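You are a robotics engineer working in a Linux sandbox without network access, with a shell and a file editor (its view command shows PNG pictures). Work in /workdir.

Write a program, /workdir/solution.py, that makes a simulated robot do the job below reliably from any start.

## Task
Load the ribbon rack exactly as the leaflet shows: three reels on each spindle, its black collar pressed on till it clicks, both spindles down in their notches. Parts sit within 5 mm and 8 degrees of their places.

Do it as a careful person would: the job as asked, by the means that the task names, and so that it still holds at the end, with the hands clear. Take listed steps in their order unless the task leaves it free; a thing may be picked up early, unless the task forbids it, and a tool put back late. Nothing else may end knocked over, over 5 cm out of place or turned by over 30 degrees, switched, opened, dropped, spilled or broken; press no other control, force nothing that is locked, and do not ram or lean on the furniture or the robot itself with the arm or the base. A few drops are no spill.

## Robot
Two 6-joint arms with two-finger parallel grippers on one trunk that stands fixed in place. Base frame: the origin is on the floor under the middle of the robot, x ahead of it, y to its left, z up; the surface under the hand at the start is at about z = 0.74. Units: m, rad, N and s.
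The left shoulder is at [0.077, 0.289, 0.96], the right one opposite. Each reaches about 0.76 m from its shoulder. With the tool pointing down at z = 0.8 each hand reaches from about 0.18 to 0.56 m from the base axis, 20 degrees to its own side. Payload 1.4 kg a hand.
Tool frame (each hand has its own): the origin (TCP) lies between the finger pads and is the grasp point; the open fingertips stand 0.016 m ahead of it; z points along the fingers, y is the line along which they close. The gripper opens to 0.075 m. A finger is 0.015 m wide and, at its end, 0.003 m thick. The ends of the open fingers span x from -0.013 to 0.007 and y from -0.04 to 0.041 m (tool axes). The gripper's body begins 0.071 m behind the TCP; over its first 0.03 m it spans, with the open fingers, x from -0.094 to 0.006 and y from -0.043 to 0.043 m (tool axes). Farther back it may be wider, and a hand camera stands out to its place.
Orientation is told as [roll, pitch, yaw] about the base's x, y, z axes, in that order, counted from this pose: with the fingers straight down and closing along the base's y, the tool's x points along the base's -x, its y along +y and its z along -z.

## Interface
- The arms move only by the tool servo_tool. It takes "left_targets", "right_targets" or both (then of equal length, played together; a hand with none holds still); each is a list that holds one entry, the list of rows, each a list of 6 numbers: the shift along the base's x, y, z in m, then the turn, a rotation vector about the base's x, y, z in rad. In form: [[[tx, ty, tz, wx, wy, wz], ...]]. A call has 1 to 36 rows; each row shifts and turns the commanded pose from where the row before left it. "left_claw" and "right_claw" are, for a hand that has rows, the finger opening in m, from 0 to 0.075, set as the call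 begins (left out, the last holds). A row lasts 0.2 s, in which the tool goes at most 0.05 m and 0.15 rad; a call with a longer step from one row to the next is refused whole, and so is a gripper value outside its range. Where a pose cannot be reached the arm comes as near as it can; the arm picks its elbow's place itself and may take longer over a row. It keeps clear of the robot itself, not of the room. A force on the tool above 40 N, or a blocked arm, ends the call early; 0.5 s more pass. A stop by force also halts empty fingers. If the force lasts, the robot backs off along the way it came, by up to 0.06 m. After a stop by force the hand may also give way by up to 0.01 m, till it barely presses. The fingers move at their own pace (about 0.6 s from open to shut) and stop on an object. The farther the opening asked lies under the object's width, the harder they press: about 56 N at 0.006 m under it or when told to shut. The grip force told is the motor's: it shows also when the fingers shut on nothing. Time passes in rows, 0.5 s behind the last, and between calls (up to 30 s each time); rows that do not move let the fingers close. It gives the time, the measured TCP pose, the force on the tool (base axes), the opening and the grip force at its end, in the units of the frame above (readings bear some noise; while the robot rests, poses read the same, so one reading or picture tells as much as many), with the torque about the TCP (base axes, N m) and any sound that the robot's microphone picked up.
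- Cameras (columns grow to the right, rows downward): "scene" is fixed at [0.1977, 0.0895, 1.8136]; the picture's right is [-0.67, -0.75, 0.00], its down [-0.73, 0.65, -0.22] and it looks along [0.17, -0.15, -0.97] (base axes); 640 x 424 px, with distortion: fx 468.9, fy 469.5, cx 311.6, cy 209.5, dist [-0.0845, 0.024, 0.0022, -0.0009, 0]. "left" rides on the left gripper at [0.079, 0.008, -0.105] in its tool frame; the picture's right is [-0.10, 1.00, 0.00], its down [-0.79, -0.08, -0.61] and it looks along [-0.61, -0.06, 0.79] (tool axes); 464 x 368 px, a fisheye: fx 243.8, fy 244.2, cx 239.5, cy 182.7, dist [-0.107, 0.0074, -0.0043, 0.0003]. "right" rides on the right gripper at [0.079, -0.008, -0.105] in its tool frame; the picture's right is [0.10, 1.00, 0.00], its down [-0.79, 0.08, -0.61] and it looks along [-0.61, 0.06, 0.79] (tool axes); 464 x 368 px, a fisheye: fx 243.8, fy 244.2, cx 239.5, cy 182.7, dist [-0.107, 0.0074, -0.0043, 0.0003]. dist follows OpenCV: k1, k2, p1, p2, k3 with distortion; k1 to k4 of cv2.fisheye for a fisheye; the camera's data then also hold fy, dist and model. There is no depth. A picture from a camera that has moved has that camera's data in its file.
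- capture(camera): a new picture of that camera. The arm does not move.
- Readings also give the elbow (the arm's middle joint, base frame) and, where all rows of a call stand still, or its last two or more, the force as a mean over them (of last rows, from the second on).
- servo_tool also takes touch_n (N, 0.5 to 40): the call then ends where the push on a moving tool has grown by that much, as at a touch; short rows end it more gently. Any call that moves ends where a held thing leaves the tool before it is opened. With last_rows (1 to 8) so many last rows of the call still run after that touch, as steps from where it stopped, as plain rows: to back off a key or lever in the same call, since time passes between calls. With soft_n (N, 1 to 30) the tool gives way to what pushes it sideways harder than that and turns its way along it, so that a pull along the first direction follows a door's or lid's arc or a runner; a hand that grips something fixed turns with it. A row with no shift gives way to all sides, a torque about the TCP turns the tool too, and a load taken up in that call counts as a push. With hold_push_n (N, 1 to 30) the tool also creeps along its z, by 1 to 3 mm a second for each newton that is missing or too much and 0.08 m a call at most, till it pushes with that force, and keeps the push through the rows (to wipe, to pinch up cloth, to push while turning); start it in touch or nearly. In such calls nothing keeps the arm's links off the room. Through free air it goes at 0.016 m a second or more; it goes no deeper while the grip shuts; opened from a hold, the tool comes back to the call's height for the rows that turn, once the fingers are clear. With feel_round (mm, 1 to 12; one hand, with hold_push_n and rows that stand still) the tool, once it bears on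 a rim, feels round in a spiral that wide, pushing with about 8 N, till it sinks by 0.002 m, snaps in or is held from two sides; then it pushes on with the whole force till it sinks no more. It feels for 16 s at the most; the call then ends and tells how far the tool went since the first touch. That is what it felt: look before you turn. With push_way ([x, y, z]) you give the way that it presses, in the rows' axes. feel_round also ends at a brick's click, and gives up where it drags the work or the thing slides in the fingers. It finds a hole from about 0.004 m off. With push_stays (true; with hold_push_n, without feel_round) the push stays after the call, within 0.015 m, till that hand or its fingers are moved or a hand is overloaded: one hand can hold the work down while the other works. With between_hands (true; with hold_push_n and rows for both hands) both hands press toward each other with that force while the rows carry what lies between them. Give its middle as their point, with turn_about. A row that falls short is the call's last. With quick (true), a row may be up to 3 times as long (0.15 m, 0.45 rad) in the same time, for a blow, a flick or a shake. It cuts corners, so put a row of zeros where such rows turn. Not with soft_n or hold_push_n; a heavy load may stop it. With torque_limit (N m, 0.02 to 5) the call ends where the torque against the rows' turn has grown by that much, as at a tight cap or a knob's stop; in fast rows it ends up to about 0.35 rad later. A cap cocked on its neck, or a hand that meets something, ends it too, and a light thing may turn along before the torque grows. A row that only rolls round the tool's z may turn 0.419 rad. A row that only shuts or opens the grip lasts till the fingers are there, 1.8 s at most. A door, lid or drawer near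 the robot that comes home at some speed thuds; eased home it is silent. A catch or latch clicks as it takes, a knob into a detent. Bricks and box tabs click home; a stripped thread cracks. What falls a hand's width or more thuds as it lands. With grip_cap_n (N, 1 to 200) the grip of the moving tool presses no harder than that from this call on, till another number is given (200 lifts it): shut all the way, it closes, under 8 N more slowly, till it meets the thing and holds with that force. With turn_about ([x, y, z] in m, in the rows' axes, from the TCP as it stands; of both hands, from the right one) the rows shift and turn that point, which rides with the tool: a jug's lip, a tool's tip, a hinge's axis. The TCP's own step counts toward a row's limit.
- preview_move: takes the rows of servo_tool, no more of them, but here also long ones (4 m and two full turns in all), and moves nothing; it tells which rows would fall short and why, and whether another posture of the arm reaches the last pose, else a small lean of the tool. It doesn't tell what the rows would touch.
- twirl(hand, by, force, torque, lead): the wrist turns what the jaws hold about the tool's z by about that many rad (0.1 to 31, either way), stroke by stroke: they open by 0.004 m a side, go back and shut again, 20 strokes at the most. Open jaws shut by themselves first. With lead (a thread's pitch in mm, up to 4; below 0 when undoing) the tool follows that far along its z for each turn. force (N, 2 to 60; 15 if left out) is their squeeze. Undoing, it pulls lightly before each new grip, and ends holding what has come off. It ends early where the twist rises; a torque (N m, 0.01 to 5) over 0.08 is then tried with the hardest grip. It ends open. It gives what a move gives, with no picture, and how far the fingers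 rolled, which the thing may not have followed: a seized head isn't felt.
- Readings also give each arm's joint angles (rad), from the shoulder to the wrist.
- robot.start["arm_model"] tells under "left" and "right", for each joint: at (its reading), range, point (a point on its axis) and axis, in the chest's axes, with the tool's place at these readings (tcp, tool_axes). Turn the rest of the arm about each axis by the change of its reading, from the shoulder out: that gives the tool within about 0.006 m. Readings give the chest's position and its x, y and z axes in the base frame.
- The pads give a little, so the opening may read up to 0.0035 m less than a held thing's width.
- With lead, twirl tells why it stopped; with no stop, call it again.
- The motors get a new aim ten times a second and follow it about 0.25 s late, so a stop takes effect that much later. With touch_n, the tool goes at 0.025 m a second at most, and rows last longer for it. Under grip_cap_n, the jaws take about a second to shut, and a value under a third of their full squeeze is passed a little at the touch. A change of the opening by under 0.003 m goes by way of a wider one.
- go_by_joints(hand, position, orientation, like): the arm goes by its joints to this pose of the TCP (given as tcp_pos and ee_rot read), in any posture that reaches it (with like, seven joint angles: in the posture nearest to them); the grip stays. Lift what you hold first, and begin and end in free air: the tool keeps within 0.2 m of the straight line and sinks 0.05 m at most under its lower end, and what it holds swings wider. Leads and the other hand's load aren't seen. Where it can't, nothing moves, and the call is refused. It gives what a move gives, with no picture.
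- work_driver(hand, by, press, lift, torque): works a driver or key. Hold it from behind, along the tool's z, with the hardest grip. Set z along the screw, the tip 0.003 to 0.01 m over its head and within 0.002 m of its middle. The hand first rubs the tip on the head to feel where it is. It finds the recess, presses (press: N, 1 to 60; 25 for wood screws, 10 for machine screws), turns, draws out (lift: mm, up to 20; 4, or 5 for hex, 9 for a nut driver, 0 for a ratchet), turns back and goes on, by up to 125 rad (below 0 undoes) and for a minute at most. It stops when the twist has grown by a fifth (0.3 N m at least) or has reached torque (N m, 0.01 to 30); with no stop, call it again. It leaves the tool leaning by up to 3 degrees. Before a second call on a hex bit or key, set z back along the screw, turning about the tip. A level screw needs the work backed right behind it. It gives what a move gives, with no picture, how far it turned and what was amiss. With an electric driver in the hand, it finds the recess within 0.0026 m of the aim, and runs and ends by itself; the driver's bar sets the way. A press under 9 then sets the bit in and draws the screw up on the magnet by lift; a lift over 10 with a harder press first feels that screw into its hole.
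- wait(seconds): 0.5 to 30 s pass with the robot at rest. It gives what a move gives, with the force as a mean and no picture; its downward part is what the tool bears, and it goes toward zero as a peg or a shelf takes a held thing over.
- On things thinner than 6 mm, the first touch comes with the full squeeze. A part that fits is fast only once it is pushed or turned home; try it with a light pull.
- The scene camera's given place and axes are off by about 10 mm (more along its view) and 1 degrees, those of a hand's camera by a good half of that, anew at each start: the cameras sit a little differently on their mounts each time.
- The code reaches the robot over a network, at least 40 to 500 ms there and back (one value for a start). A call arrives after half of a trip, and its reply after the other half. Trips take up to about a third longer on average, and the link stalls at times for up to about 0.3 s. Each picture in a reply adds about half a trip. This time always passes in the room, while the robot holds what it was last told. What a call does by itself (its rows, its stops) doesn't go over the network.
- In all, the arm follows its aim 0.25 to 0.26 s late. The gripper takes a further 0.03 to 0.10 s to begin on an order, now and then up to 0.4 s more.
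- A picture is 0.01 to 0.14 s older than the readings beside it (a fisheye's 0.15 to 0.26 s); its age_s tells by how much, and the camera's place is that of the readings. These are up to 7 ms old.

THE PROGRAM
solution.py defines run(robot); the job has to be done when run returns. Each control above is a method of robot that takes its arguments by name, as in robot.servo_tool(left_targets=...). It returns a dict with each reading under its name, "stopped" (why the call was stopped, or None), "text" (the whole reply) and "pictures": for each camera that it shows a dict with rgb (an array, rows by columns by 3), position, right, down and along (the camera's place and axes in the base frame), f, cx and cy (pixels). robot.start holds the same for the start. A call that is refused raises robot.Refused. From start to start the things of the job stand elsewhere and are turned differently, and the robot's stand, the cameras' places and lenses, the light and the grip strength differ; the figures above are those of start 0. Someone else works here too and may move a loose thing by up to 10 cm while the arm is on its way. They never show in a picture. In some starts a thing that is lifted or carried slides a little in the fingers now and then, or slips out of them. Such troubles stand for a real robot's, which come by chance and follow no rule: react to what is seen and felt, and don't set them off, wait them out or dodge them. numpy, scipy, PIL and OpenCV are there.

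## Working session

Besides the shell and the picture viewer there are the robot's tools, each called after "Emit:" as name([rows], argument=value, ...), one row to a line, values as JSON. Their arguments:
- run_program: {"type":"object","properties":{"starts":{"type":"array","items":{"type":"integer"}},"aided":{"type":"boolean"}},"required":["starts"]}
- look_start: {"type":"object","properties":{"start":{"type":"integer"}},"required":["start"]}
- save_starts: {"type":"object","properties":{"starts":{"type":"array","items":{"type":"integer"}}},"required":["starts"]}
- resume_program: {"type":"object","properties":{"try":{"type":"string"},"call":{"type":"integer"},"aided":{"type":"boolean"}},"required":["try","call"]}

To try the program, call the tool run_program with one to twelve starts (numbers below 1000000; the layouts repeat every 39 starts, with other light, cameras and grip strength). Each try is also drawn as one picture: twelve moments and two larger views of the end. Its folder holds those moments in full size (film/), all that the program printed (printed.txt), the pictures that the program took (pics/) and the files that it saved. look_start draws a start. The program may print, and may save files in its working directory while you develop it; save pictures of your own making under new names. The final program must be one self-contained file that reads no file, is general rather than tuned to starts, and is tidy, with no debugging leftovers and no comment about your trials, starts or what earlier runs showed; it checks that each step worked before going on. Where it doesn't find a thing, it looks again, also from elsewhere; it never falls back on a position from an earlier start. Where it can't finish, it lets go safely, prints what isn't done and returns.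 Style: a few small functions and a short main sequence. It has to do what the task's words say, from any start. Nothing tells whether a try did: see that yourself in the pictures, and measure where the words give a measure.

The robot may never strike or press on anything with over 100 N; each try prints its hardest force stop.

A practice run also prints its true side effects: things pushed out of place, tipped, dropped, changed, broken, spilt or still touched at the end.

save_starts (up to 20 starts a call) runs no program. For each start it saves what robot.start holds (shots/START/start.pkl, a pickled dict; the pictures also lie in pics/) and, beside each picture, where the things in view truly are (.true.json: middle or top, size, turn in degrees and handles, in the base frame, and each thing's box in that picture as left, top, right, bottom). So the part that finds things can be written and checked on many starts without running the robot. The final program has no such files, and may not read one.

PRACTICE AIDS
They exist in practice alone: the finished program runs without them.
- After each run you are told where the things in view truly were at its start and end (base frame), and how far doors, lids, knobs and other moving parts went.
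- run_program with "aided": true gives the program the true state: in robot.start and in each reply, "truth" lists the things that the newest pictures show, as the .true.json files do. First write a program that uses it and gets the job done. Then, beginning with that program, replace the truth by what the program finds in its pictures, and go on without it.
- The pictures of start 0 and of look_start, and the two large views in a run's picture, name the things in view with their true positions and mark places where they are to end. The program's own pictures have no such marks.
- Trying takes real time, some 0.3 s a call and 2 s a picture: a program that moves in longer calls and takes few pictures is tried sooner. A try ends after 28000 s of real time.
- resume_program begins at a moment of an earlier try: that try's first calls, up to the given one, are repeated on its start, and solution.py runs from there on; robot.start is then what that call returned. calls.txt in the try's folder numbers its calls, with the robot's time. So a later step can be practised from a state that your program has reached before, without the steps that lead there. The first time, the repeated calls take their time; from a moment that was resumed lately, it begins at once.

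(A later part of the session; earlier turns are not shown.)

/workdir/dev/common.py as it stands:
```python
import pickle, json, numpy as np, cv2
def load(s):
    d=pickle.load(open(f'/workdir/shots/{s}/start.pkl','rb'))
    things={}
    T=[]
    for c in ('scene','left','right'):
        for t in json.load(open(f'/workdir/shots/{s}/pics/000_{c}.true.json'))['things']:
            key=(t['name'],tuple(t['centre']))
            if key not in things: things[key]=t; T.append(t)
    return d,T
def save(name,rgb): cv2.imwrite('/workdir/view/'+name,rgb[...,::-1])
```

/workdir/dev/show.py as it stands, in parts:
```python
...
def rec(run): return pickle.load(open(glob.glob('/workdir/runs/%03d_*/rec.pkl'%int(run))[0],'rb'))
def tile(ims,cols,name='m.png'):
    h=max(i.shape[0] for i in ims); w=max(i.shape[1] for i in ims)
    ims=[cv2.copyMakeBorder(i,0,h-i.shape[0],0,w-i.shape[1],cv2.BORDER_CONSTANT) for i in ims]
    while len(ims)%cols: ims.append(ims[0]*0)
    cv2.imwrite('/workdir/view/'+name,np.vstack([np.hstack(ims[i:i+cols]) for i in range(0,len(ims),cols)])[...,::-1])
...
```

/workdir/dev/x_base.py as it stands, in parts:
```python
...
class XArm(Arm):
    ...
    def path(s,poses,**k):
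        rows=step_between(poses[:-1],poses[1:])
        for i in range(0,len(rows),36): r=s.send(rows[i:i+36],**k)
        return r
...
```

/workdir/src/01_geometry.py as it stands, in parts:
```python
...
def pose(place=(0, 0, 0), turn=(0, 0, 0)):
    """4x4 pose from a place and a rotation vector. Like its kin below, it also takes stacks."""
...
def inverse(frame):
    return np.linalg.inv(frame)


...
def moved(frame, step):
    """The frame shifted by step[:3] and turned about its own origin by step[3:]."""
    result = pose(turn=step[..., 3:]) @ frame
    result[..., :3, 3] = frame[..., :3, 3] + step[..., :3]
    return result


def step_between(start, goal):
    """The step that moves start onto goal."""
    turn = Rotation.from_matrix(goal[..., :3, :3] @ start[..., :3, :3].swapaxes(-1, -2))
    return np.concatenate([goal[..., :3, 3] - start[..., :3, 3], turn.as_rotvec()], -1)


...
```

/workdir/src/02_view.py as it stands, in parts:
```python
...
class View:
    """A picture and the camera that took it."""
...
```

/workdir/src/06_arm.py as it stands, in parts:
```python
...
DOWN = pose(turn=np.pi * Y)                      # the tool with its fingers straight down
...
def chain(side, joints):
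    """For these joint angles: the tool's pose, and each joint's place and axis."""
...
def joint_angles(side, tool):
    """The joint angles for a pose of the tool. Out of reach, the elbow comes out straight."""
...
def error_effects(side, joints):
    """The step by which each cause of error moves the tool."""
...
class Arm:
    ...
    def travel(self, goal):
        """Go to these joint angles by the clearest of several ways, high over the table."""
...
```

```bash
cd /workdir && cat > dev/t_lag2.py <<'E'
import sys; sys.path.insert(0,'/workdir/dev')
from lib import *
from show import rec
np.set_printoptions(precision=1,suppress=True,linewidth=200)
d=rec(sys.argv[1])
def rd(s,n='right'): return pose(s[n+'_tcp_pos'],Rotation.from_euler('xyz',s[n+'_ee_rot']).as_rotvec())@DOWN
aim=rd(d['start']); 
a,b=int(sys.argv[2]),int(sys.argv[3]); c0=0
for i,(n,k,r) in enumerate(d['calls'],1):
    if n!='servo_tool' or 'right_targets' not in k: continue
    for row in k['right_targets'][0]: aim=moved(aim,np.array(row))
    if r['stopped']: aim=rd(r)
    q=joint_angles(-1,rd(r)); c=joint_angles(-1,aim); J=np.array(r['right_joint angles'])[[0,1,3,4,5,6]]
    if a<=i<=b: print(i,'%.1f'%r['time'],len(k['right_targets'][0]),'J-q',(J-q)*1e3,'dc',(c-c0)*1e3,'lagJ',(c-J)*1e3,'pos',(chain(-1,J)[0]-rd(r))[:3,3]*1e3,'L',np.array(r['left_tcp_pos'])*1e3)
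    c0=c
E
python3 dev/t_lag2.py 11 1 23;  python3 dev/t_lag2.py 11 84 150
```

```text
2 7.5 5 J-q [0.4 0.6 0.3 0.1 0.5 1.4] dc [-151.3  254.6 1660.4 1226.6 1570.8 -176.3] lagJ [ 2.7 13.6 -6.6 -0.4 -3.2 -0.3] pos [-0.1  0.1 -0.2] L [262.7 377.4 981.1]
5 11.6 6 J-q [-0.5  1.  -1.7  2.9 -1.3 -1.7] dc [ 354.3  170.7 -121.6 -267.6  -98.7  -81.3] lagJ [ 1.   1.3 -2.3 -0.9 -7.9 -2.6] pos [-0.2 -0.1  0.1] L [262.5 377.5 981. ]
7 15.8 1 J-q [ 0.3  1.2 -0.7  0.3  0.2  0.7] dc [0. 0. 0. 0. 0. 0.] lagJ [ 2.  -0.7 -2.3  6.1 -4.9  0.4] pos [ 0.   0.1 -0.3] L [262.5 377.4 981. ]
8 20.1 13 J-q [-0.9 -1.6  2.7 -1.5 -1.3 -0.7] dc [  48.4  479.7 -619.6   30.9   76.   298.4] lagJ [  0.4  -3.   11.1 -15.    3.1   0.8] pos [-0.1 -0.3  0.1] L [262.6 377.2 980.9]
10 22.1 3 J-q [-0.3 -0.8  0.7 -0.2  0.4  0. ] dc [ -4.8  47.6  46.9 -94.5  -3.9   0.1] lagJ [ -3.4  -0.4  20.  -13.5  -0.9   0.8] pos [ 0.  -0.2  0.2] L [262.6 377.2 980.8]
11 23.5 3 J-q [ 0.4  0.7 -1.6 -0.4  0.5 -1.3] dc [  0.1  33.3  16.5 -49.9   0.    0.1] lagJ [-1.3  6.8  3.5 -0.4 -0.8  3. ] pos [0.4 0.2 0.1] L [262.6 377.1 980.8]
12 24.6 2 J-q [ 1.  -1.4  0.4 -1.2  1.  -0.8] dc [ -0.8  -3.1  23.3 -20.2  -0.3  -0.7] lagJ [-2.1  3.8  7.7 -7.5 -1.1  2.2] pos [0.3 0.4 0.7] L [262.6 377.2 980.8]
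13 26.7 1 J-q [-0.9  1.3 -2.   2.4 -1.3 -0.5] dc [0. 0. 0. 0. 0. 0.] lagJ [-2.1 -0.2  5.7 -5.5 -2.1 -1.8] pos [-0.1 -0.3 -0.2] L [262.5 377.2 980.8]
14 28.1 3 J-q [-0.5 -2.2  2.9 -1.9 -0.5 -0.4] dc [   3.   -22.  -104.4  124.6    3.3    2.3] lagJ [ 0.9 -9.2 -7.6  2.1  1.3  0.5] pos [ 0.  -0.2  0.4] L [262.5 377.2 980.8]
16 34.7 17 J-q [-0.7 -1.   2.3 -1.1 -0.2 -1.3] dc [  -1.7 -584.4  934.3 -354.2   10.9   -5.2] lagJ [-3.8  6.4  1.7 -6.1 -0.9 -2.7] pos [-0.3 -0.4 -0.2] L [262.4 377.2 980.8]
18 36.5 2 J-q [ 0.7 -0.5  1.2 -0.5  0.1 -1. ] dc [ -1.6  38.1  32.5 -70.5  -0.5  -1.5] lagJ [-4.4  7.5  0.2 -8.7 -1.4 -4.2] pos [-0.3  0.1 -0.1] L [262.4 377.2 980.8]
19 37.7 2 J-q [-1.  -1.3  0.6  0.8 -1.2 -0.8] dc [  0.1  13.7   5.1 -18.8   0.    0.1] lagJ [-0.4  6.2  2.3 -8.5  0.6 -2.1] pos [-0.2 -0.3  0.3] L [262.4 377.2 980.8]
20 38.9 2 J-q [ 0.8  0.8 -0.7 -0.9  0.6 -0.9] dc [ 1.6  2.8  4.8 -7.6  0.5  1.5] lagJ [-2.8  5.1  5.1 -7.1 -0.8 -0.6] pos [ 0.3  0.2 -0.1] L [262.4 377.1 980.8]
21 40.0 2 J-q [ 0.4  0.3 -1.6  0.5  0.5 -1.3] dc [-0.   2.2  5.8 -8.  -0.  -0. ] lagJ [ -2.8   5.2   7.9 -10.1  -0.9  -0.6] pos [0.4 0.1 0.3] L [262.4 377.1 980.8]
22 41.2 2 J-q [ 0.4  0.6 -0.8  1.4 -1.6 -1.3] dc [-0.3  2.6  5.2 -7.8 -0.1 -0.3] lagJ [ -1.1   7.8  11.1 -15.8   1.1  -0.9] pos [-0.2  0.3 -0. ] L [262.4 377.1 980.8]
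23 42.3 2 J-q [ 0.2  0.8 -1.2  1.5  0.7  1.5] dc [ 1.2  1.9  6.3 -8.2  0.4  1.1] lagJ [ -2.9   9.7  17.3 -24.   -0.6  -1.8] pos [-0.  0. -0.] L [262.3 377.1 980.8]
84 235.5 3 J-q [-0.1  0.2  0.7  1.  -1.4  0.6] dc [  -1.5   53.    52.  -114.3    2.1    0.2] lagJ [-3.4  5.6  0.2 -1.4  0.3 -2.9] pos [-0.5  0.1 -0.2] L [262.2 377.  981.2]
85 236.8 3 J-q [ 0.3  0.6 -0.1  1.4  0.6  1. ] dc [  0.5  41.8   8.2 -49.8   0.1   0.5] lagJ [-2.9  9.4 -3.5 -2.2 -1.6 -2.4] pos [-0.4  0.  -0.2] L [262.2 377.  981.2]
86 238.0 2 J-q [ 0.  -0.2  0.1 -0.  -0.2  0.7] dc [ -2.3   5.2   5.3 -10.5  -0.4  -2.3] lagJ [-5.2  9.6 -3.2  1.4 -2.  -4.7] pos [-0.   0.1  0.1] L [262.2 377.  981.2]
87 239.9 1 J-q [-0.7  0.8 -0.5  1.5 -1.2  1. ] dc [0. 0. 0. 0. 0. 0.] lagJ [-3.2  5.6 -5.2  3.4 -0.  -3.7] pos [-0.3 -0.1 -0.2] L [262.2 377.  981.2]
88 241.4 3 J-q [ 0.3 -0.1  0.6 -0.9 -0.3  0.1] dc [  4.  -65.8 -35.4  94.9   1.2   2.7] lagJ [-3.3 -7.2 -7.6  5.3  1.2 -1. ] pos [ 0.   0.2 -0.1] L [262.2 377.  981.2]
90 246.1 12 J-q [-0.6 -0.6  1.5  0.6 -0.1 -1.5] dc [ 136.9 -324.6   69.4  295.7  -46.3 -122.5] lagJ [ -2.4 -10.8   5.8  -7.9  -4.1  -6.5] pos [-0.4 -0.4 -0.1] L [262.2 377.  981.2]
92 247.9 2 J-q [ 0.2  0.7 -1.   0.3  0.1  0.5] dc [ -2.2  12.4  55.1 -67.3  -0.3  -2.2] lagJ [-2.6  2.7 40.8 18.8 -4.4 -4.7] pos [ 0.1  0.1 -0. ] L [262.2 377.  981.2]
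93 251.2 13 J-q [ 0.2 -0.7  1.  -1.  -0.6  0. ] dc [0. 0. 0. 0. 0. 0.] lagJ [ 0.4 18.7 20.8  8.8 -4.4  4.3] pos [-0.   0.2  0. ] L [262.2 377.  981.2]
94 254.6 13 J-q [ 0.1  0.5 -0.7  1.9 -0.8 -2.1] dc [0. 0. 0. 0. 0. 0.] lagJ [-1.6 18.7 19.8 11.8 -4.4  0.3] pos [-0.3  0.  -0. ] L [262.2 377.  981.2]
95 257.9 13 J-q [ 0.  -0.4 -0.1  0.7  0.5  0. ] dc [0. 0. 0. 0. 0. 0.] lagJ [-1.6 22.7 13.8  8.8 -4.4  2.3] pos [-0.1 -0.1  0.2] L [262.2 377.  981.2]
96 261.3 13 J-q [-0.2 -0.1 -1.3 -0.2  0.1 -0.6] dc [0. 0. 0. 0. 0. 0.] lagJ [ 0.4 15.7 24.8 13.8 -4.4  2.3] pos [ 0.4 -0.   0.4] L [262.2 377.  981.2]
97 264.6 13 J-q [-1.  -0.3  0.9 -0.  -0.3 -0. ] dc [0. 0. 0. 0. 0. 0.] lagJ [-2.6 25.7  8.8 10.8 -4.4 -2.7] pos [-0.1 -0.4 -0.1] L [262.2 377.  981.2]
98 268.0 13 J-q [ 1.2  0.6 -1.7  1.7 -1.1  1.1] dc [0. 0. 0. 0. 0. 0.] lagJ [-1.6 22.7 13.8 10.8 -4.4  0.3] pos [-0.2  0.7  0.2] L [262.3 376.9 981.2]
99 271.3 13 J-q [-0.5 -0.9  0.3  0.1  0.9 -0.7] dc [0. 0. 0. 0. 0. 0.] lagJ [-2.6 15.7 24.8 11.8 -4.4 -2.7] pos [ 0.1 -0.4  0.3] L [262.3 377.  981.2]
100 274.7 13 J-q [ 0.1  1.9 -2.2  1.5  1.1  1.9] dc [0. 0. 0. 0. 0. 0.] lagJ [-1.6 23.7 10.8 13.8 -4.4 -1.7] pos [ 0.2 -0.  -0.2] L [262.3 377.  981.2]
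101 278.0 13 J-q [ 0.   0.  -0.3  0.8 -0.  -1.3] dc [0. 0. 0. 0. 0. 0.] lagJ [-2.6 18.7 19.8 13.8 -4.4  2.3] pos [-0.1 -0.1  0.1] L [262.3 377.  981.2]
102 281.4 13 J-q [-0.8 -0.8  0.4  1.   0.7 -1. ] dc [0. 0. 0. 0. 0. 0.] lagJ [-4.6 22.7 13.8 15.8 -4.4 -4.7] pos [-0.2 -0.5  0.2] L [262.3 377.  981.2]
103 284.7 13 J-q [ 0.8  2.5 -2.7  1.6 -0.4 -1.5] dc [0. 0. 0. 0. 0. 0.] lagJ [ 0.4 23.7 10.8 13.8 -4.4  4.3] pos [ 0.2  0.4 -0.3] L [262.3 377.  981.2]
104 288.0 13 J-q [0.9 0.5 0.6 0.1 1.4 0.5] dc [0. 0. 0. 0. 0. 0.] lagJ [-1.6 16.7 20.8 15.8 -4.4  0.3] pos [-0.3  0.1 -0.3] L [262.3 377.  981.2]
105 291.4 13 J-q [ 0.4 -2.1  2.4 -3.   0.7  1.2] dc [0. 0. 0. 0. 0. 0.] lagJ [-1.6 27.7  5.8 17.8 -4.4 -1.7] pos [0.1 0.1 0.2] L [262.3 377.  981.2]
106 294.8 13 J-q [ 0.8  0.8 -0.3  1.  -0.5 -1.5] dc [0. 0. 0. 0. 0. 0.] lagJ [-1.6 16.7 20.8 11.8 -4.4  2.3] pos [-0.3  0.3 -0.2] L [262.3 377.  981.2]
107 298.1 13 J-q [ 0.6 -1.1  2.4 -0.5 -0.3 -0.5] dc [0. 0. 0. 0. 0. 0.] lagJ [-6.6 20.7 15.8 10.8 -4.4 -4.7] pos [-0.5  0.1 -0.2] L [262.3 377.  981.3]
108 301.5 13 J-q [-0.4  0.   0.2 -1.9  0.4  0.4] dc [0. 0. 0. 0. 0. 0.] lagJ [-2.6 23.7 10.8 17.8 -4.4  0.3] pos [ 0.4 -0.1 -0.1] L [262.3 377.  981.3]
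109 304.8 13 J-q [0.  0.3 0.5 0.6 0.8 0.5] dc [0. 0. 0. 0. 0. 0.] lagJ [ 0.4 18.7 17.8 18.8 -4.4  0.3] pos [-0.3 -0.2 -0.2] L [262.3 376.9 981.3]
110 308.2 13 J-q [0.1 0.  1.2 0.4 0.2 0. ] dc [0. 0. 0. 0. 0. 0.] lagJ [-4.6 25.7  6.8 15.8 -4.4 -4.7] pos [-0.4 -0.1 -0.3] L [262.3 376.9 981.3]
111 311.5 13 J-q [ 0.4  0.6 -1.   0.9 -0.2 -0.9] dc [0. 0. 0. 0. 0. 0.] lagJ [-1.6 22.7 12.8 15.8 -4.4  2.3] pos [0.  0.2 0. ] L [262.3 376.9 981.3]
112 314.9 13 J-q [ 0.4 -0.4  0.9 -0.3  1.4  0.1] dc [0. 0. 0. 0. 0. 0.] lagJ [-2.6 13.7 24.8 13.8 -4.4 -1.7] pos [-0.1 -0.1 -0.1] L [262.3 376.9 981.3]
113 318.2 13 J-q [-0.7  0.3 -0.5 -0.4  0.8  0.2] dc [0. 0. 0. 0. 0. 0.] lagJ [-2.6 23.7 10.8 15.8 -4.4 -1.7] pos [ 0.3 -0.3  0. ] L [262.3 376.9 981.3]
114 321.6 13 J-q [ 0.8  1.5 -2.6  1.5  0.3  0.4] dc [0. 0. 0. 0. 0. 0.] lagJ [-1.6 16.7 19.8 15.8 -4.4  2.3] pos [0.2 0.3 0.1] L [262.3 376.9 981.3]
115 324.9 13 J-q [ 0.1  0.6  0.6 -0.5  0.4  0.6] dc [0. 0. 0. 0. 0. 0.] lagJ [-6.6  2.7  1.8  1.8 -4.4 -6.7] pos [-0.1 -0.  -0.4] L [262.3 376.9 981.3]
116 326.0 2 J-q [ 0.9  0.  -2.4  2.2  1.5  1.6] dc [ -3.1  -0.5  17.9 -17.1  -0.4  -3. ] lagJ [-4.7  4.1  0.7 -5.3 -4.8 -4.7] pos [0.1 0.2 0.6] L [262.3 376.9 981.3]
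117 327.2 2 J-q [-0.6 -0.5 -0.2  0.1 -0.6  0. ] dc [ 1.1  6.1 -1.4 -4.8  0.1  1.1] lagJ [-3.6  5.3  1.3 -6.1 -4.6 -3.6] pos [ 0.1 -0.1  0.2] L [262.3 376.9 981.3]
118 328.3 2 J-q [-0.4  0.5 -0.5 -0.8  0.5  0.1] dc [ 0.5  2.5  4.1 -6.7  0.1  0.5] lagJ [-3.   5.8  3.4 -3.8 -4.6 -3.1] pos [ 0.3 -0.2 -0.1] L [262.3 376.9 981.3]
119 329.4 2 J-q [ 0.5 -0.3 -0.6  0.2  0.5  0.1] dc [ 0.3 -0.9  9.5 -8.6  0.   0.3] lagJ [-3.7  4.9  7.9 -7.4 -4.5 -2.8] pos [0.1 0.2 0.3] L [262.3 376.9 981.3]
120 330.6 2 J-q [-0.3  1.6 -1.5  1.2  0.6  0.2] dc [ 0.2 -0.5  9.  -8.4  0.   0.2] lagJ [-2.5  4.4  5.8 -6.9 -4.5 -2.5] pos [ 0.1 -0.2 -0.2] L [262.3 376.9 981.3]
121 331.7 2 J-q [-0.2 -1.9  1.4 -0.5  1.5  0.4] dc [ 0.4  2.1  4.9 -7.   0.1  0.4] lagJ [-5.1  8.5  0.7 -3.9 -4.4 -2.1] pos [-0.1 -0.3  0.4] L [262.3 377.  981.3]
122 332.9 2 J-q [ 0.1 -0.  -0.8  1.9  1.2 -0.4] dc [ -1.7  21.3  48.5 -69.6  -0.2  -1.7] lagJ [-4.8  5.8  2.2 -5.5 -4.6 -3.8] pos [-0.2 -0.2  0.2] L [262.3 376.9 981.3]
123 334.0 2 J-q [ 0.5  1.3 -1.5  1.2  1.3  0.1] dc [-0.2  2.2  4.8 -7.  -0.  -0.2] lagJ [-5.   6.  -0.  -3.5 -4.7 -4.1] pos [ 0.   0.  -0.1] L [262.3 376.9 981.3]
124 335.1 2 J-q [-0.4  1.8 -1.7  2.   1.2 -0.8] dc [ 0.1  3.4  2.8 -6.3  0.   0.1] lagJ [-4.9  5.4  2.8 -6.7 -4.7 -3.9] pos [-0.  -0.4 -0.3] L [262.3 376.9 981.3]
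125 336.3 2 J-q [ 1.1  1.6 -1.3  1.7  1.5  1.7] dc [-0.6  2.2  4.8 -7.  -0.1 -0.6] lagJ [ -4.5   7.6   7.6 -13.7  -4.7  -4.5] pos [-0.2  0.2 -0.3] L [262.3 376.9 981.3]
126 337.4 2 J-q [ 0.1  1.5 -1.6  0.1  1.4  0.7] dc [ 1.2  2.   5.2 -7.3  0.1  1.2] lagJ [ -3.3   9.6  12.8 -19.   -4.6  -3.3] pos [ 0.4 -0.1 -0.2] L [262.3 376.9 981.3]
127 340.8 13 J-q [ 0.5 -0.1 -0.5 -0.3  1.1 -0.1] dc [0. 0. 0. 0. 0. 0.] lagJ [ -4.3  15.6   5.8 -10.   -4.6  -1.3] pos [0.2 0.1 0.1] L [262.3 376.9 981.3]
128 344.1 13 J-q [-0.6 -0.8  2.7 -1.8  0.3 -0.1] dc [0. 0. 0. 0. 0. 0.] lagJ [ -3.3   9.6  13.8 -21.   -4.6  -1.3] pos [-0.3 -0.4 -0.3] L [262.3 376.9 981.3]
129 347.5 13 J-q [ 0.1  0.4  0.1 -0.1 -1.  -0.6] dc [0. 0. 0. 0. 0. 0.] lagJ [-4.3 18.6 -0.2 -7.  -2.6 -3.3] pos [-0.1  0.1 -0.2] L [262.3 376.9 981.3]
130 350.9 13 J-q [ 0.3  0.1  0.6  0.3 -0.1 -1.4] dc [0. 0. 0. 0. 0. 0.] lagJ [-3.3 16.6  3.8 -8.  -2.6  0.7] pos [-0.3  0.  -0.2] L [262.3 376.9 981.3]
131 354.2 13 J-q [ 0.1 -0.7 -0.4  0.1  0.6 -1.4] dc [0. 0. 0. 0. 0. 0.] lagJ [ -4.3  11.6  12.8 -17.   -2.6  -4.3] pos [ 0.2 -0.1  0.3] L [262.3 376.9 981.3]
132 357.6 13 J-q [-0.3 -1.2  0.9 -0.7 -1.4  0.1] dc [0. 0. 0. 0. 0. 0.] lagJ [ -1.3  16.6   3.8 -10.   -0.6  -3.3] pos [-0.   0.1  0.3] L [262.3 376.9 981.3]
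133 360.9 13 J-q [ 0.7  0.9 -1.3  1.1  1.1  1.2] dc [0. 0. 0. 0. 0. 0.] lagJ [ -4.3  11.6  10.8 -17.   -2.6  -3.3] pos [ 0.   0.1 -0. ] L [262.3 376.9 981.3]
134 364.2 13 J-q [-0.3  0.1  0.   1.8 -0.9 -0.8] dc [0. 0. 0. 0. 0. 0.] lagJ [ -1.3  13.6   6.8 -14.   -0.6  -4.3] pos [-0.4 -0.1 -0. ] L [262.3 376.9 981.3]
135 367.6 13 J-q [ 0.1 -1.1  0.4  0.3 -0.5  1.4] dc [0. 0. 0. 0. 0. 0.] lagJ [ -3.3  15.6   5.8 -10.   -0.6  -1.3] pos [-0.1  0.1  0.3] L [262.3 376.9 981.3]
136 370.9 13 J-q [ 0.2  0.2  0.7  0.7 -1.   0.7] dc [0. 0. 0. 0. 0. 0.] lagJ [ -3.3   9.6  13.8 -19.   -0.6  -3.3] pos [-0.5  0.2 -0.2] L [262.3 376.9 981.3]
137 374.3 13 J-q [ 0.1  1.6 -1.5  1.7 -0.4  0.4] dc [0. 0. 0. 0. 0. 0.] lagJ [-3.3 16.6  1.8 -7.  -0.6 -3.3] pos [-0.1  0.1 -0.2] L [262.3 376.9 981.3]
138 377.6 13 J-q [-0.7 -1.5  0.7 -0.3 -2.  -1.3] dc [0. 0. 0. 0. 0. 0.] lagJ [ -1.3  13.6  10.8 -14.   -0.6   0.7] pos [ 0.  -0.   0.4] L [262.3 376.9 981.3]
139 381.0 13 J-q [ 0.5 -0.6 -0.5 -0.3  0.4 -0. ] dc [0. 0. 0. 0. 0. 0.] lagJ [ -4.3  13.6   8.8 -12.   -0.6  -4.3] pos [0.3 0.2 0.3] L [262.3 376.9 981.3]
140 384.3 13 J-q [ 0.9 -0.2 -0.1 -0.5  1.2 -0.7] dc [0. 0. 0. 0. 0. 0.] lagJ [-4.3 15.6  3.8 -8.  -0.6 -1.3] pos [0.1 0.2 0.1] L [262.4 376.9 981.3]
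141 387.7 13 J-q [-0.7  0.2 -0.5  1.  -1.  -1.2] dc [0. 0. 0. 0. 0. 0.] lagJ [ -3.3   8.6  15.8 -19.   -0.6  -1.3] pos [-0.  -0.2  0. ] L [262.4 376.9 981.3]
142 391.1 13 J-q [-0.8 -0.  -0.2 -0.  -0.  -0.4] dc [0. 0. 0. 0. 0. 0.] lagJ [-1.3 15.6  3.8 -8.  -0.6 -3.3] pos [ 0.2 -0.3  0.1] L [262.4 376.9 981.3]
143 394.4 13 J-q [-1.  -1.5  1.6 -0.9 -0.7 -0.7] dc [0. 0. 0. 0. 0. 0.] lagJ [ -3.3  15.6   6.8 -10.   -2.6  -1.3] pos [-0.1 -0.3  0.2] L [262.4 376.9 981.3]
144 397.7 13 J-q [-1.8 -0.3  0.2 -0.4 -1.4 -1.3] dc [0. 0. 0. 0. 0. 0.] lagJ [ -4.3   6.6  20.8 -19.   -2.6  -6.3] pos [ 0.2 -0.5  0. ] L [262.4 376.9 981.3]
145 401.1 13 J-q [1.  0.7 1.  0.  1.2 1.3] dc [0. 0. 0. 0. 0. 0.] lagJ [-3.3 16.6 -0.2 -7.  -2.6 -3.3] pos [-0.5  0.1 -0.5] L [262.4 376.9 981.3]
146 404.4 13 J-q [ 0.9 -0.7  1.7 -1.3 -0.1  1.4] dc [0. 0. 0. 0. 0. 0.] lagJ [ -3.3   9.6  13.8 -19.   -2.6  -1.3] pos [-0.3  0.4 -0.2] L [262.4 376.9 981.3]
147 407.8 13 J-q [-0.5 -0.8  1.1 -0.9  0.8  0. ] dc [0. 0. 0. 0. 0. 0.] lagJ [ -4.3  11.6  10.8 -15.   -4.6  -4.3] pos [ 0.1 -0.3  0.1] L [262.4 376.9 981.3]
148 411.1 13 J-q [ 0.  -0.2  0.4 -1.  -1.  -1.6] dc [0. 0. 0. 0. 0. 0.] lagJ [-4.3 15.6  3.8 -8.  -2.6 -1.3] pos [ 0.1  0.2 -0. ] L [262.4 376.9 981.3]
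149 414.4 13 J-q [ 1.3  0.2 -1.1  0.3  0.4  2.2] dc [0. 0. 0. 0. 0. 0.] lagJ [ -3.3   9.6   3.8 -19.   -2.6  -3.3] pos [0.1 0.6 0.2] L [262.4 376.9 981.3]
150 415.6 2 J-q [-0.1  0.1  2.4 -0.8  0.2 -0.2] dc [ 1.3  9.2 -6.4 -2.9  0.2  1.3] lagJ [-3.   4.8 -2.6 -9.8 -2.4 -2. ] pos [-0.5 -0.2 -0.6] L [262.4 376.9 981.3]
```

```bash
cd /workdir && cat > dev/t_lag3.py <<'E'
import sys; sys.path.insert(0,'/workdir/dev')
from lib import *
from show import rec
np.set_printoptions(precision=1,suppress=True,linewidth=200)
d=rec(sys.argv[1]); U=1e3
def rd(s,n='right'): return pose(s[n+'_tcp_pos'],Rotation.from_euler('xyz',s[n+'_ee_rot']).as_rotvec())@DOWN
m=inverse(rd(d['start']))@View(d['start']['pictures']['right']).pose
C=d['calls']; first=True
for i,(n,k,r) in enumerate(C):
    if n=='capture':
        if first: print(r.keys(), r['text'], r['pictures']['right'].keys()); print(C[i-1][2]['text']); first=False
        v=View(r['pictures']['right']).pose@inverse(m); p=C[i-1][2]
        print(i+1,len(C[i-1][1].get('right_targets',[[]])[0]),'age',r['pictures']['right'].get('age_s'),'pic-prev',step_between(rd(p),v)*U)
E
python3 dev/t_lag3.py 11; python3 dev/t_lag3.py 12 | tail -15
```

```text
dict_keys(['stopped', 'text', 'taken', 'truth', 'pictures']) taken dict_keys(['position', 'right', 'down', 'along', 'f', 'cx', 'cy', 'fy', 'dist', 'model', 'age_s', 'rgb'])
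time: 7.5
left_tcp_pos: [0.2627, 0.3774, 0.9811]
left_ee_rot: [0.003, 0.007, 0.199]
left_ft_force: [1.4, 0.0, 0.3]
left_ft_torque: [0.05, 0.02, 0.05]
left_opening: 0.075
left_gripper_force: 0.0
left_joint angles: [-0.333, -0.04, 0.0, 1.862, 1.325, 1.576, -0.134]
left_elbow: [0.0698, 0.3048, 1.2249]
right_tcp_pos: [0.3477, -0.3531, 0.9516]
right_ee_rot: [-0.004, -0.007, 0.023]
right_ft_force: [0.9, 0.0, 2.1]
right_ft_torque: [0.01, 0.09, 0.08]
right_opening: 0.075
right_gripper_force: 0.0
right_joint angles: [-0.154, 0.241, 0.0, 1.667, 1.227, 1.574, -0.176]
right_elbow: [0.142, -0.3143, 1.2152]
right joints allow a turn about the tool's z of: [2.269, -1.92]
chest position: [-0.0002, 0.0001, 0.9601]
chest axes: [[1.0, 0.0, 0.0], [0.0, 1.0, 0.0], [0.0, 0.0, 1.0]]
3 5 age 0.152 pic-prev [-0.1  0.9 -0.1  2.3  2.1  1.4]
left_gripper_force: 0.0
left_joint angles: [-0.333, -0.04, 0.0, 1.862, 1.325, 1.576, -0.134]
left_elbow: [0.0698, 0.3048, 1.2249]
right_tcp_pos: [0.3477, -0.3531, 0.9516]
right_ee_rot: [-0.004, -0.007, 0.023]
right_ft_force: [0.9, 0.0, 2.1]
right_ft_torque: [0.01, 0.09, 0.08]
right_opening: 0.075
right_gripper_force: 0.0
right_joint angles: [-0.154, 0.241, 0.0, 1.667, 1.227, 1.574, -0.176]
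right_elbow: [0.142, -0.3143, 1.2152]
right joints allow a turn about the tool's z of: [2.269, -1.92]
chest position: [-0.0002, 0.0001, 0.9601]
chest axes: [[1.0, 0.0, 0.0], [0.0, 1.0, 0.0], [0.0, 0.0, 1.0]]
3 5 age 0.152 pic-prev [-0.1  0.9 -0.1  2.3  2.1  1.4]Traceback (most recent call last):
  File "/workdir/dev/t_lag3.py", line 13, in <module>
    print(i+1,len(C[i-1][1].get('right_targets',[[]])[0]),'age',r['pictures']['right'].get('age_s'),'pic-prev',step_between(rd(p),v)*U)
                                                                                                                            ~~^^^
  File "/workdir/dev/t_lag3.py", line 6, in rd
    def rd(s,n='right'): return pose(s[n+'_tcp_pos'],Rotation.from_euler('xyz',s[n+'_ee_rot']).as_rotvec())@DOWN
                                     ~^^^^^^^^^^^^^^
KeyError: 'right_tcp_pos'
Traceback (most recent call last):
  File "/workdir/dev/t_lag3.py", line 13, in <module>
    print(i+1,len(C[i-1][1].get('right_targets',[[]])[0]),'age',r['pictures']['right'].get('age_s'),'pic-prev',step_between(rd(p),v)*U)
                                                                                                                            ~~^^^
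  File "/workdir/dev/t_lag3.py", line 6, in rd
    def rd(s,n='right'): return pose(s[n+'_tcp_pos'],Rotation.from_euler('xyz',s[n+'_ee_rot']).as_rotvec())@DOWN
                                     ~^^^^^^^^^^^^^^
KeyError: 'right_tcp_pos'
```

```bash
cd /workdir && sed -i "s/p=C\[i-1\]\[2\]$/p=[c[2] for c in C[:i] if c[0]!='capture'][-1]/; s/if first: print.*/pass/" dev/t_lag3.py && python3 dev/t_lag3.py 11; python3 dev/t_lag3.py 12 | tail -15
```

```text
3 5 age 0.152 pic-prev [-0.1  0.9 -0.1  2.3  2.1  1.4]
4 0 age 0.163 pic-prev [-0.1  0.4 -0.2  1.1  2.7 -0.2]
6 6 age 0.175 pic-prev [-0.   0.4 -0.1  1.7  2.2  0. ]
9 13 age 0.163 pic-prev [ 0.5 -0.6  0.8  1.5 -1.2 -0.7]
15 3 age 0.16 pic-prev [ 0.1  0.4 -0.1  0.9 -0.4  0.6]
17 17 age 0.163 pic-prev [ 0.1 -0.1  0.1  0.8 -0.3  0.1]
83 12 age 0.161 pic-prev [ 0.   0.2  0.4 -0.1 -0.1 -0.2]
89 3 age 0.181 pic-prev [ 0.1 -0.5 -0.2 -0.5 -0.  -2.1]
91 12 age 0.165 pic-prev [-0.2 -0.  -0.  -0.3  0.7  0.4]
157 18 age 0.182 pic-prev [ 0.2 -0.1  0.2  0.7  0.4 -1.9]
163 3 age 0.156 pic-prev [ 0.2  0.5 -0.1  0.1  0.9  1.2]
165 19 age 0.164 pic-prev [-0.2  0.5  0.   0.9  0.2 -0.9]
185 16 age 0.168 pic-prev [ 0.3  1.4  0.4 -0.5  0.6  0.4]
194 3 age 0.176 pic-prev [ 0.5  0.2  0.1  0.3  0.2 -1.2]
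196 15 age 0.179 pic-prev [ 0.   1.3 -0.  -0.4  0.2 -0. ]
262 14 age 0.174 pic-prev [-0.1  0.2  0.1  1.2  0.1 -1.6]
268 3 age 0.168 pic-prev [-0.3  0.3 -0.2 -0.3 -0.1  0.1]
270 16 age 0.177 pic-prev [-0.   0.2 -0.2 -1.1 -0.4 -1.5]
278 2 age 0.162 pic-prev [ 0.1 -0.7 -0.4  0.4  1.8 -2.2]
3 5 age 0.152 pic-prev [-0.1  0.9 -0.1  2.3  2.1  1.4]
4 0 age 0.163 pic-prev [-0.1  0.4 -0.2  1.1  2.7 -0.2]
6 6 age 0.175 pic-prev [-0.   0.4 -0.1  1.7  2.2  0. ]
9 13 age 0.163 pic-prev [ 0.5 -0.6  0.8  1.5 -1.2 -0.7]
15 3 age 0.16 pic-prev [ 0.1  0.4 -0.1  0.9 -0.4  0.6]
17 17 age 0.163 pic-prev [ 0.1 -0.1  0.1  0.8 -0.3  0.1]
48 7 age 0.162 pic-prev [-0.1  0.8 -0.1 -0.1  1.9 -0.2]
```

```bash
cd /workdir && cat > dev/t_stiff.py <<'E'
import sys; sys.path.insert(0,'/workdir/dev')
from lib import *
from show import rec
np.set_printoptions(precision=2,suppress=True,linewidth=200)
def rd(s,n='right'): return pose(s[n+'_tcp_pos'],Rotation.from_euler('xyz',s[n+'_ee_rot']).as_rotvec())@DOWN
for run in (7,8,9,11):
  d=rec(run); aim=rd(d['start']); L=[];T=[]
  for i,(n,k,r) in enumerate(d['calls'],1):
    if n!='servo_tool' or 'right_targets' not in k: continue
    if r['stopped'] or 'hold_push_n' in k or 'touch_n' in k: break
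    for row in k['right_targets'][0]: aim=moved(aim,np.array(row))
    c=joint_angles(-1,aim); J=np.array(r['right_joint angles'])[[0,1,3,4,5,6]]
    jac=error_effects(-1,J)[:6]
    L.append(c-J); T.append(jac@np.r_[r['right_ft_force'],r['right_ft_torque']])
  L=np.array(L);T=np.array(T); print(run,len(L))
  if len(L)<20: continue
  for j in range(6):
    A=np.c_[L[:,j],np.ones(len(L))]; x=np.linalg.lstsq(A,T[:,j],rcond=None)[0]
    print('  j',j,'K %.1f off %.3f'%tuple(x),'res %.3f'%(A@x-T[:,j]).std(),'sd %.3f'%T[:,j].std(),'lag sd %.1f'%(L[:,j].std()*1e3))
E
python3 dev/t_stiff.py; python3 - <<'E'
import sys; sys.path.insert(0,'/workdir/dev')
from show import rec
d=rec(11)
for i in list(range(84,96))+list(range(262,278)):
    n,k,r=d['calls'][i]
    if n=='servo_tool': print(i+1,r['right_ft_force'],r['right_ft_torque'],r['right_opening'],r['right_gripper_force'])
E
sed -n 75,100p runs/011_start0/printed.txt | cut -c1-150; tail -32 runs/011_start0/printed.txt | cut -c1-150
```

```text
7 42
  j 0 K -75.7 off -0.060 res 0.321 sd 0.645 lag sd 7.4
  j 1 K -76.8 off -0.026 res 0.743 sd 3.400 lag sd 43.2
  j 2 K -79.3 off 0.436 res 1.108 sd 1.965 lag sd 20.5
  j 3 K -12.3 off 0.006 res 0.892 sd 0.914 lag sd 16.5
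  j 4 K -12.5 off -0.028 res 0.116 sd 0.343 lag sd 25.8
  j 5 K -9.5 off -0.006 res 0.061 sd 0.138 lag sd 13.0
8 32
  j 0 K -13.5 off -0.023 res 0.343 sd 0.345 lag sd 2.8
  j 1 K -47.7 off -0.140 res 0.840 sd 0.901 lag sd 6.8
  j 2 K -47.9 off -0.150 res 1.581 sd 1.604 lag sd 5.6
  j 3 K -14.3 off -0.143 res 1.217 sd 1.223 lag sd 8.4
  j 4 K 1.1 off 0.030 res 0.118 sd 0.118 lag sd 3.4
  j 5 K -8.6 off -0.017 res 0.058 sd 0.064 lag sd 3.2
9 94
  j 0 K -28.4 off 0.018 res 0.278 sd 0.294 lag sd 3.3
  j 1 K -70.9 off -0.009 res 0.948 sd 1.467 lag sd 15.8
  j 2 K -58.3 off -0.433 res 1.655 sd 1.801 lag sd 12.2
  j 3 K -6.8 off -0.010 res 1.266 sd 1.273 lag sd 19.5
  j 4 K -1.5 off -0.002 res 0.123 sd 0.123 lag sd 4.6
  j 5 K -11.5 off -0.006 res 0.085 sd 0.098 lag sd 4.2
11 258
  j 0 K -11.2 off -0.035 res 0.234 sd 0.236 lag sd 2.9
  j 1 K -47.9 off -0.299 res 0.734 sd 0.818 lag sd 7.5
  j 2 K -90.1 off 0.201 res 1.135 sd 1.326 lag sd 7.6
  j 3 K -3.6 off -0.042 res 0.859 sd 0.860 lag sd 12.7
  j 4 K 1.7 off 0.001 res 0.098 sd 0.098 lag sd 3.3
  j 5 K -5.1 off -0.011 res 0.054 sd 0.057 lag sd 3.8
85 [0.7, -0.1, 0.2] [-0.01, 0.04, 0.0] 0.0751 0.1
86 [0.5, 0.2, 0.3] [0.01, 0.0, -0.01] 0.0751 0.1
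87 [-3.6, -0.8, -0.1] [-0.01, -0.04, 0.01] 0.0521 27.3
88 [12.8, 1.0, -2.3] [0.0, 0.09, 0.06] 0.0521 27.5
90 [5.6, 0.6, 1.0] [0.01, 0.03, -0.02] 0.0521 27.1
92 [10.7, 2.0, 7.4] [-0.01, -0.06, -0.01] 0.0521 27.4
93 [3.1, 1.6, 5.5] [-0.04, -0.07, 0.0] 0.0521 27.2
94 [2.2, 0.1, 5.3] [-0.04, -0.03, -0.02] 0.0521 27.3
95 [-8.8, -3.3, 3.0] [-0.07, -0.03, 0.08] 0.0521 27.2
96 [4.5, 0.7, 6.3] [-0.01, -0.05, 0.02] 0.0521 27.1
263 [-3.3, -1.4, 2.2] [0.0, -0.04, -0.06] 0.0501 0.0
264 [0.1, 0.9, 1.1] [-0.06, 0.06, -0.02] 0.0501 0.0
265 [2.1, 2.0, 1.2] [-0.07, -0.04, -0.07] 0.0501 0.3
266 [0.7, 1.3, 0.6] [-0.06, 0.01, -0.02] 0.0302 56.4
267 [-1.0, -0.6, -2.2] [0.03, -0.04, 0.02] 0.0302 56.0
269 [1.9, 0.5, 1.0] [-0.01, -0.02, -0.1] 0.0302 55.9
271 [1.7, 0.1, 0.5] [-0.04, 0.07, -0.06] 0.0302 56.1
272 [1.7, 0.8, 1.9] [-0.06, 0.05, -0.07] 0.0302 55.9
273 [-0.1, 0.4, 1.0] [-0.02, 0.02, -0.06] 0.0302 56.4
274 [0.0, -0.9, 0.1] [-0.09, 0.05, -0.04] 0.0302 55.6
275 [-0.7, 0.9, -0.5] [-0.08, 0.0, -0.08] 0.0302 56.1
276 [0.3, 0.7, 1.1] [-0.01, 0.03, -0.04] 0.0302 55.9
277 [8.4, 2.3, 0.6] [-0.03, 0.13, 0.03] 0.0302 56.0
  found 0.97 [-0.1 -0.1  0.3 -0.1 -0.6  0. ]
  gripped 0.0521 [-0.  -0.6  2.   0.   0.3 -0.1]
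89 look (np.int64(407), 584) [-0.2 -1.5 -1.5  0.   0.1 -0.2]
   held 0.53 [-0.1 -0.7 15.5] [ -9.3   1.5 -56.5]
  place cost 0.04
91 look (np.int64(785), 993) [ 0.2 -0.7  0.6 -0.1 -0.   0. ]
   held 0.56 [ 0.3 -0.2 16. ] [-11.    0.5 -56.2]
  tip 0.36 [  0.6  -0.9 128.2]
92      [ 16.1   4.2 146.1] lag [-15.5  -3.9 -10.8] F [10.7  2.   7.4] {}
93     shuttle [  9.7   0.7 147.2] lag [ -9.2  -0.7 -11.9] F [3.1 1.6 5.5] {}
94     shuttle [ 10.1   2.  147. ] lag [ -9.6  -1.9 -11.7] F [2.2 0.1 5.3] {}
95     shuttle [  7.7   1.5 146.8] lag [ -7.3  -1.5 -11.5] F [-8.8 -3.3  3. ] {}
96     shuttle [ 11.3   1.6 146.7] lag [-10.8  -1.5 -11.4] F [4.5 0.7 6.3] {}
97     shuttle [  6.8   2.1 147. ] lag [ -6.4  -2.2 -11.7] F [-2.5 -0.9  2.5] {}
98     shuttle [  8.2   0.8 146.8] lag [ -7.8  -0.9 -11.5] F [-0.9  0.   3.1] {}
99     shuttle [ 10.8   3.2 146.8] lag [-10.3  -3.1 -11.5] F [4.9 2.5 5.8] {}
100     shuttle [  7.9   1.7 146.8] lag [ -7.4  -1.7 -11.5] F [-4.6 -0.9  2.3] {}
101     shuttle [ 10.3   2.5 146.9] lag [ -9.8  -2.4 -11.6] F [3.3 1.8 5.7] {}
102     shuttle [  9.1   3.8 146.8] lag [ -8.6  -3.8 -11.5] F [-0.1  0.3  3.4] {}
103     shuttle [  8.2   0.2 146.9] lag [ -7.6  -0.3 -11.6] F [-3.2 -0.7  2.2] {}
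104     shuttle [ 11.2   2.2 146.8] lag [-10.7  -2.1 -11.5] F [ 3.3 -0.3  4.9] {}
105     shuttle [  7.6   1.5 146.7] lag [ -7.2  -1.5 -11.4] F [-2.5 -0.3  3.2] {}
106     shuttle [ 10.3   1.7 146.7] lag [ -9.8  -1.6 -11.4] F [2.2 0.  4.9] {}
107     shuttle [  8.4   3.7 146.9] lag [ -8.   -3.7 -11.6] F [ 0.4 -0.3  4.3] {}
108     shuttle [  8.5   2.3 146.7] lag [ -8.   -2.3 -11.4] F [-2.1 -0.3  3.4] {}
109     shuttle [ 11.5   1.7 146.7] lag [-10.9  -1.6 -11.4] F [7.3 2.4 6.3] {}
246     shuttle [  2.4   2.  126.1] lag [-7.  -3.2 -7.5] F [ 3.1 -1.1  1.6] {}
247     shuttle [  4.3   3.3 126.4] lag [-8.9 -4.6 -7.7] F [1.9 0.2 1.6] {}
248     shuttle [  1.8   1.9 126. ] lag [-6.4 -3.4 -7.4] F [-3.7 -0.9  1.3] {}
249     shuttle [  5.    2.1 126.3] lag [-9.6 -3.4 -7.7] F [ 1.6 -0.6  2.1] {}
250     shuttle [  3.8   2.5 126.2] lag [-8.4 -4.  -7.5] F [-1.8  0.9  3. ] {}
251     shuttle [  1.8   1.9 126. ] lag [-6.5 -3.1 -7.4] F [-1.9 -1.4  1.4] {}
252     shuttle [  4.9   3.2 126.7] lag [-9.5 -4.4 -8. ] F [ 2.7 -0.2  1.9] {}
253     shuttle [  1.    2.8 126.2] lag [-5.6 -4.2 -7.5] F [-2.6 -0.8  1.3] {}
254     shuttle [  3.8   2.7 126.4] lag [-8.4 -3.9 -7.7] F [ 1.  -0.2  2.4] {}
255     shuttle [  3.9   3.5 126.6] lag [-8.4 -4.9 -7.8] F [0.1 1.2 0.6] {}
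256     shuttle [  2.1   1.8 125.8] lag [-6.7 -3.2 -7.1] F [-2.1 -1.1  0.7] {}
False
pick collar 4 2 cost 0.12 t 1.8
262 look (np.int64(560), 771) [ 1.   1.4 -0.  -0.1 -0.1 -0.1]
  found 0.95 [-0.3  0.1  0.5 -0.2  0.5 -0. ]
  gripped 0.0302 [ 0.5 -0.2  1.   0.1  0.1 -0. ]
268 look (np.int64(443), 608) [-0.2 -0.2 -0.8 -0.1 -0.1  0.1]
   held 0.72 [-2.6  0.  17.2] [-10.5  -0.5 -56.3]
  place cost 0.01
270 look (np.int64(849), 1119) [-0.3  1.1  0.1  0.1  0.   0.1]
   held 0.82 [-3.1  0.2 17.9] [-10.4  -0.3 -56.3]
  tip 0.39 [  0.3   0.6 128.4]
COLLAR at call 270
271      [  1.2   1.4 136. ] lag [-0.4 -3.3 -2.9] F [1.7 0.1 0.5] {}
272      [  0.2   0.8 131.8] lag [-0.1 -3.7 -2.3] F [1.7 0.8 1.9] {}
273      [  0.5   0.1 130.5] lag [-0.5 -3.7 -2.9] F [-0.1  0.4  1. ] {}
274      [ -0.2   0.3 128.8] lag [-0.1 -4.  -3.2] F [ 0.  -0.9  0.1] {}
275      [  0.9  -0.3 127.1] lag [-0.9 -3.7 -3.5] F [-0.7  0.9 -0.5] {}
276      [ -1.2  -1.  123.1] lag [ 0.6 -2.9 -1.6] F [0.3 0.7 1.1] {}
277      [  0.2   0.7 104.3] lag [ 0.2 -3.8 -1.9] F [8.4 2.3 0.6] {}
True
278 look (np.int64(840), 1094) [ 0.1 -1.2 -0.5  0.   0.1 -0.1]
```

```bash
cd /workdir
python3 - <<'E'
import sys; sys.path.insert(0,'dev')
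from common import *
from collections import Counter
c=Counter()
for s in range(40):
    d,T=load(s)
    for t in T: c[t['name']]+=1
print(c)
d,T=load(5); print([t for t in T if 'spindle' in t['name']]); print([t for t in T if 'leaf' in t['name'] or 'rack' in t['name'] or 'board' in t['name']])
E
python3 - <<'E'
import sys; sys.path.insert(0,'/workdir/dev')
from common import *
from show import tile
ims=[]
for s in range(40):
    d,T=load(s); im=cv2.resize(d['pictures']['right']['rgb'],None,fx=.5,fy=.5,interpolation=cv2.INTER_AREA); cv2.putText(im,str(s),(3,14),0,.5,(255,255,0),1); ims.append(im)
tile(ims,8)
E
```

```text
Counter({'wooden spindle': 80, 'black collar': 80, 'red ribbon reel': 40, 'white ribbon reel': 40, 'green ribbon reel': 40, 'blue ribbon reel': 40, 'yellow ribbon reel': 40, 'pink ribbon reel': 40, 'ribbon rack': 38, 'ribbon project board': 38, 'ribbon leaflet': 17})
[{'name': 'wooden spindle', 'centre': [0.301, 0.323, 0.813], 'size': [0.031, 0.031, 0.128], 'yaw': 13.0, 'tilt': 0, 'foot_top_z': [0.749, 0.877], 'box': [188, 128, 209, 161]}, {'name': 'wooden spindle', 'centre': [0.636, -0.224, 0.751], 'size': [0.031, 0.031, 0.128], 'yaw': -93.0, 'tilt': 97, 'foot_top_z': [0.728, 0.775], 'box': [460, 223, 502, 258]}]
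[{'name': 'ribbon rack', 'centre': [0.41, 0.035, 0.796], 'size': [0.124, 0.164, 0.095], 'yaw': -90.0, 'tilt': 0, 'foot_top_z': [0.749, 0.844], 'box': [275, 167, 370, 263]}, {'name': 'ribbon project board', 'centre': [0.39, 0.035, 0.754], 'size': [0.68, 0.3, 0.028], 'yaw': -90.0, 'tilt': 0, 'foot_top_z': [0.74, 0.768], 'box': [169, 89, 478, 399]}]
```

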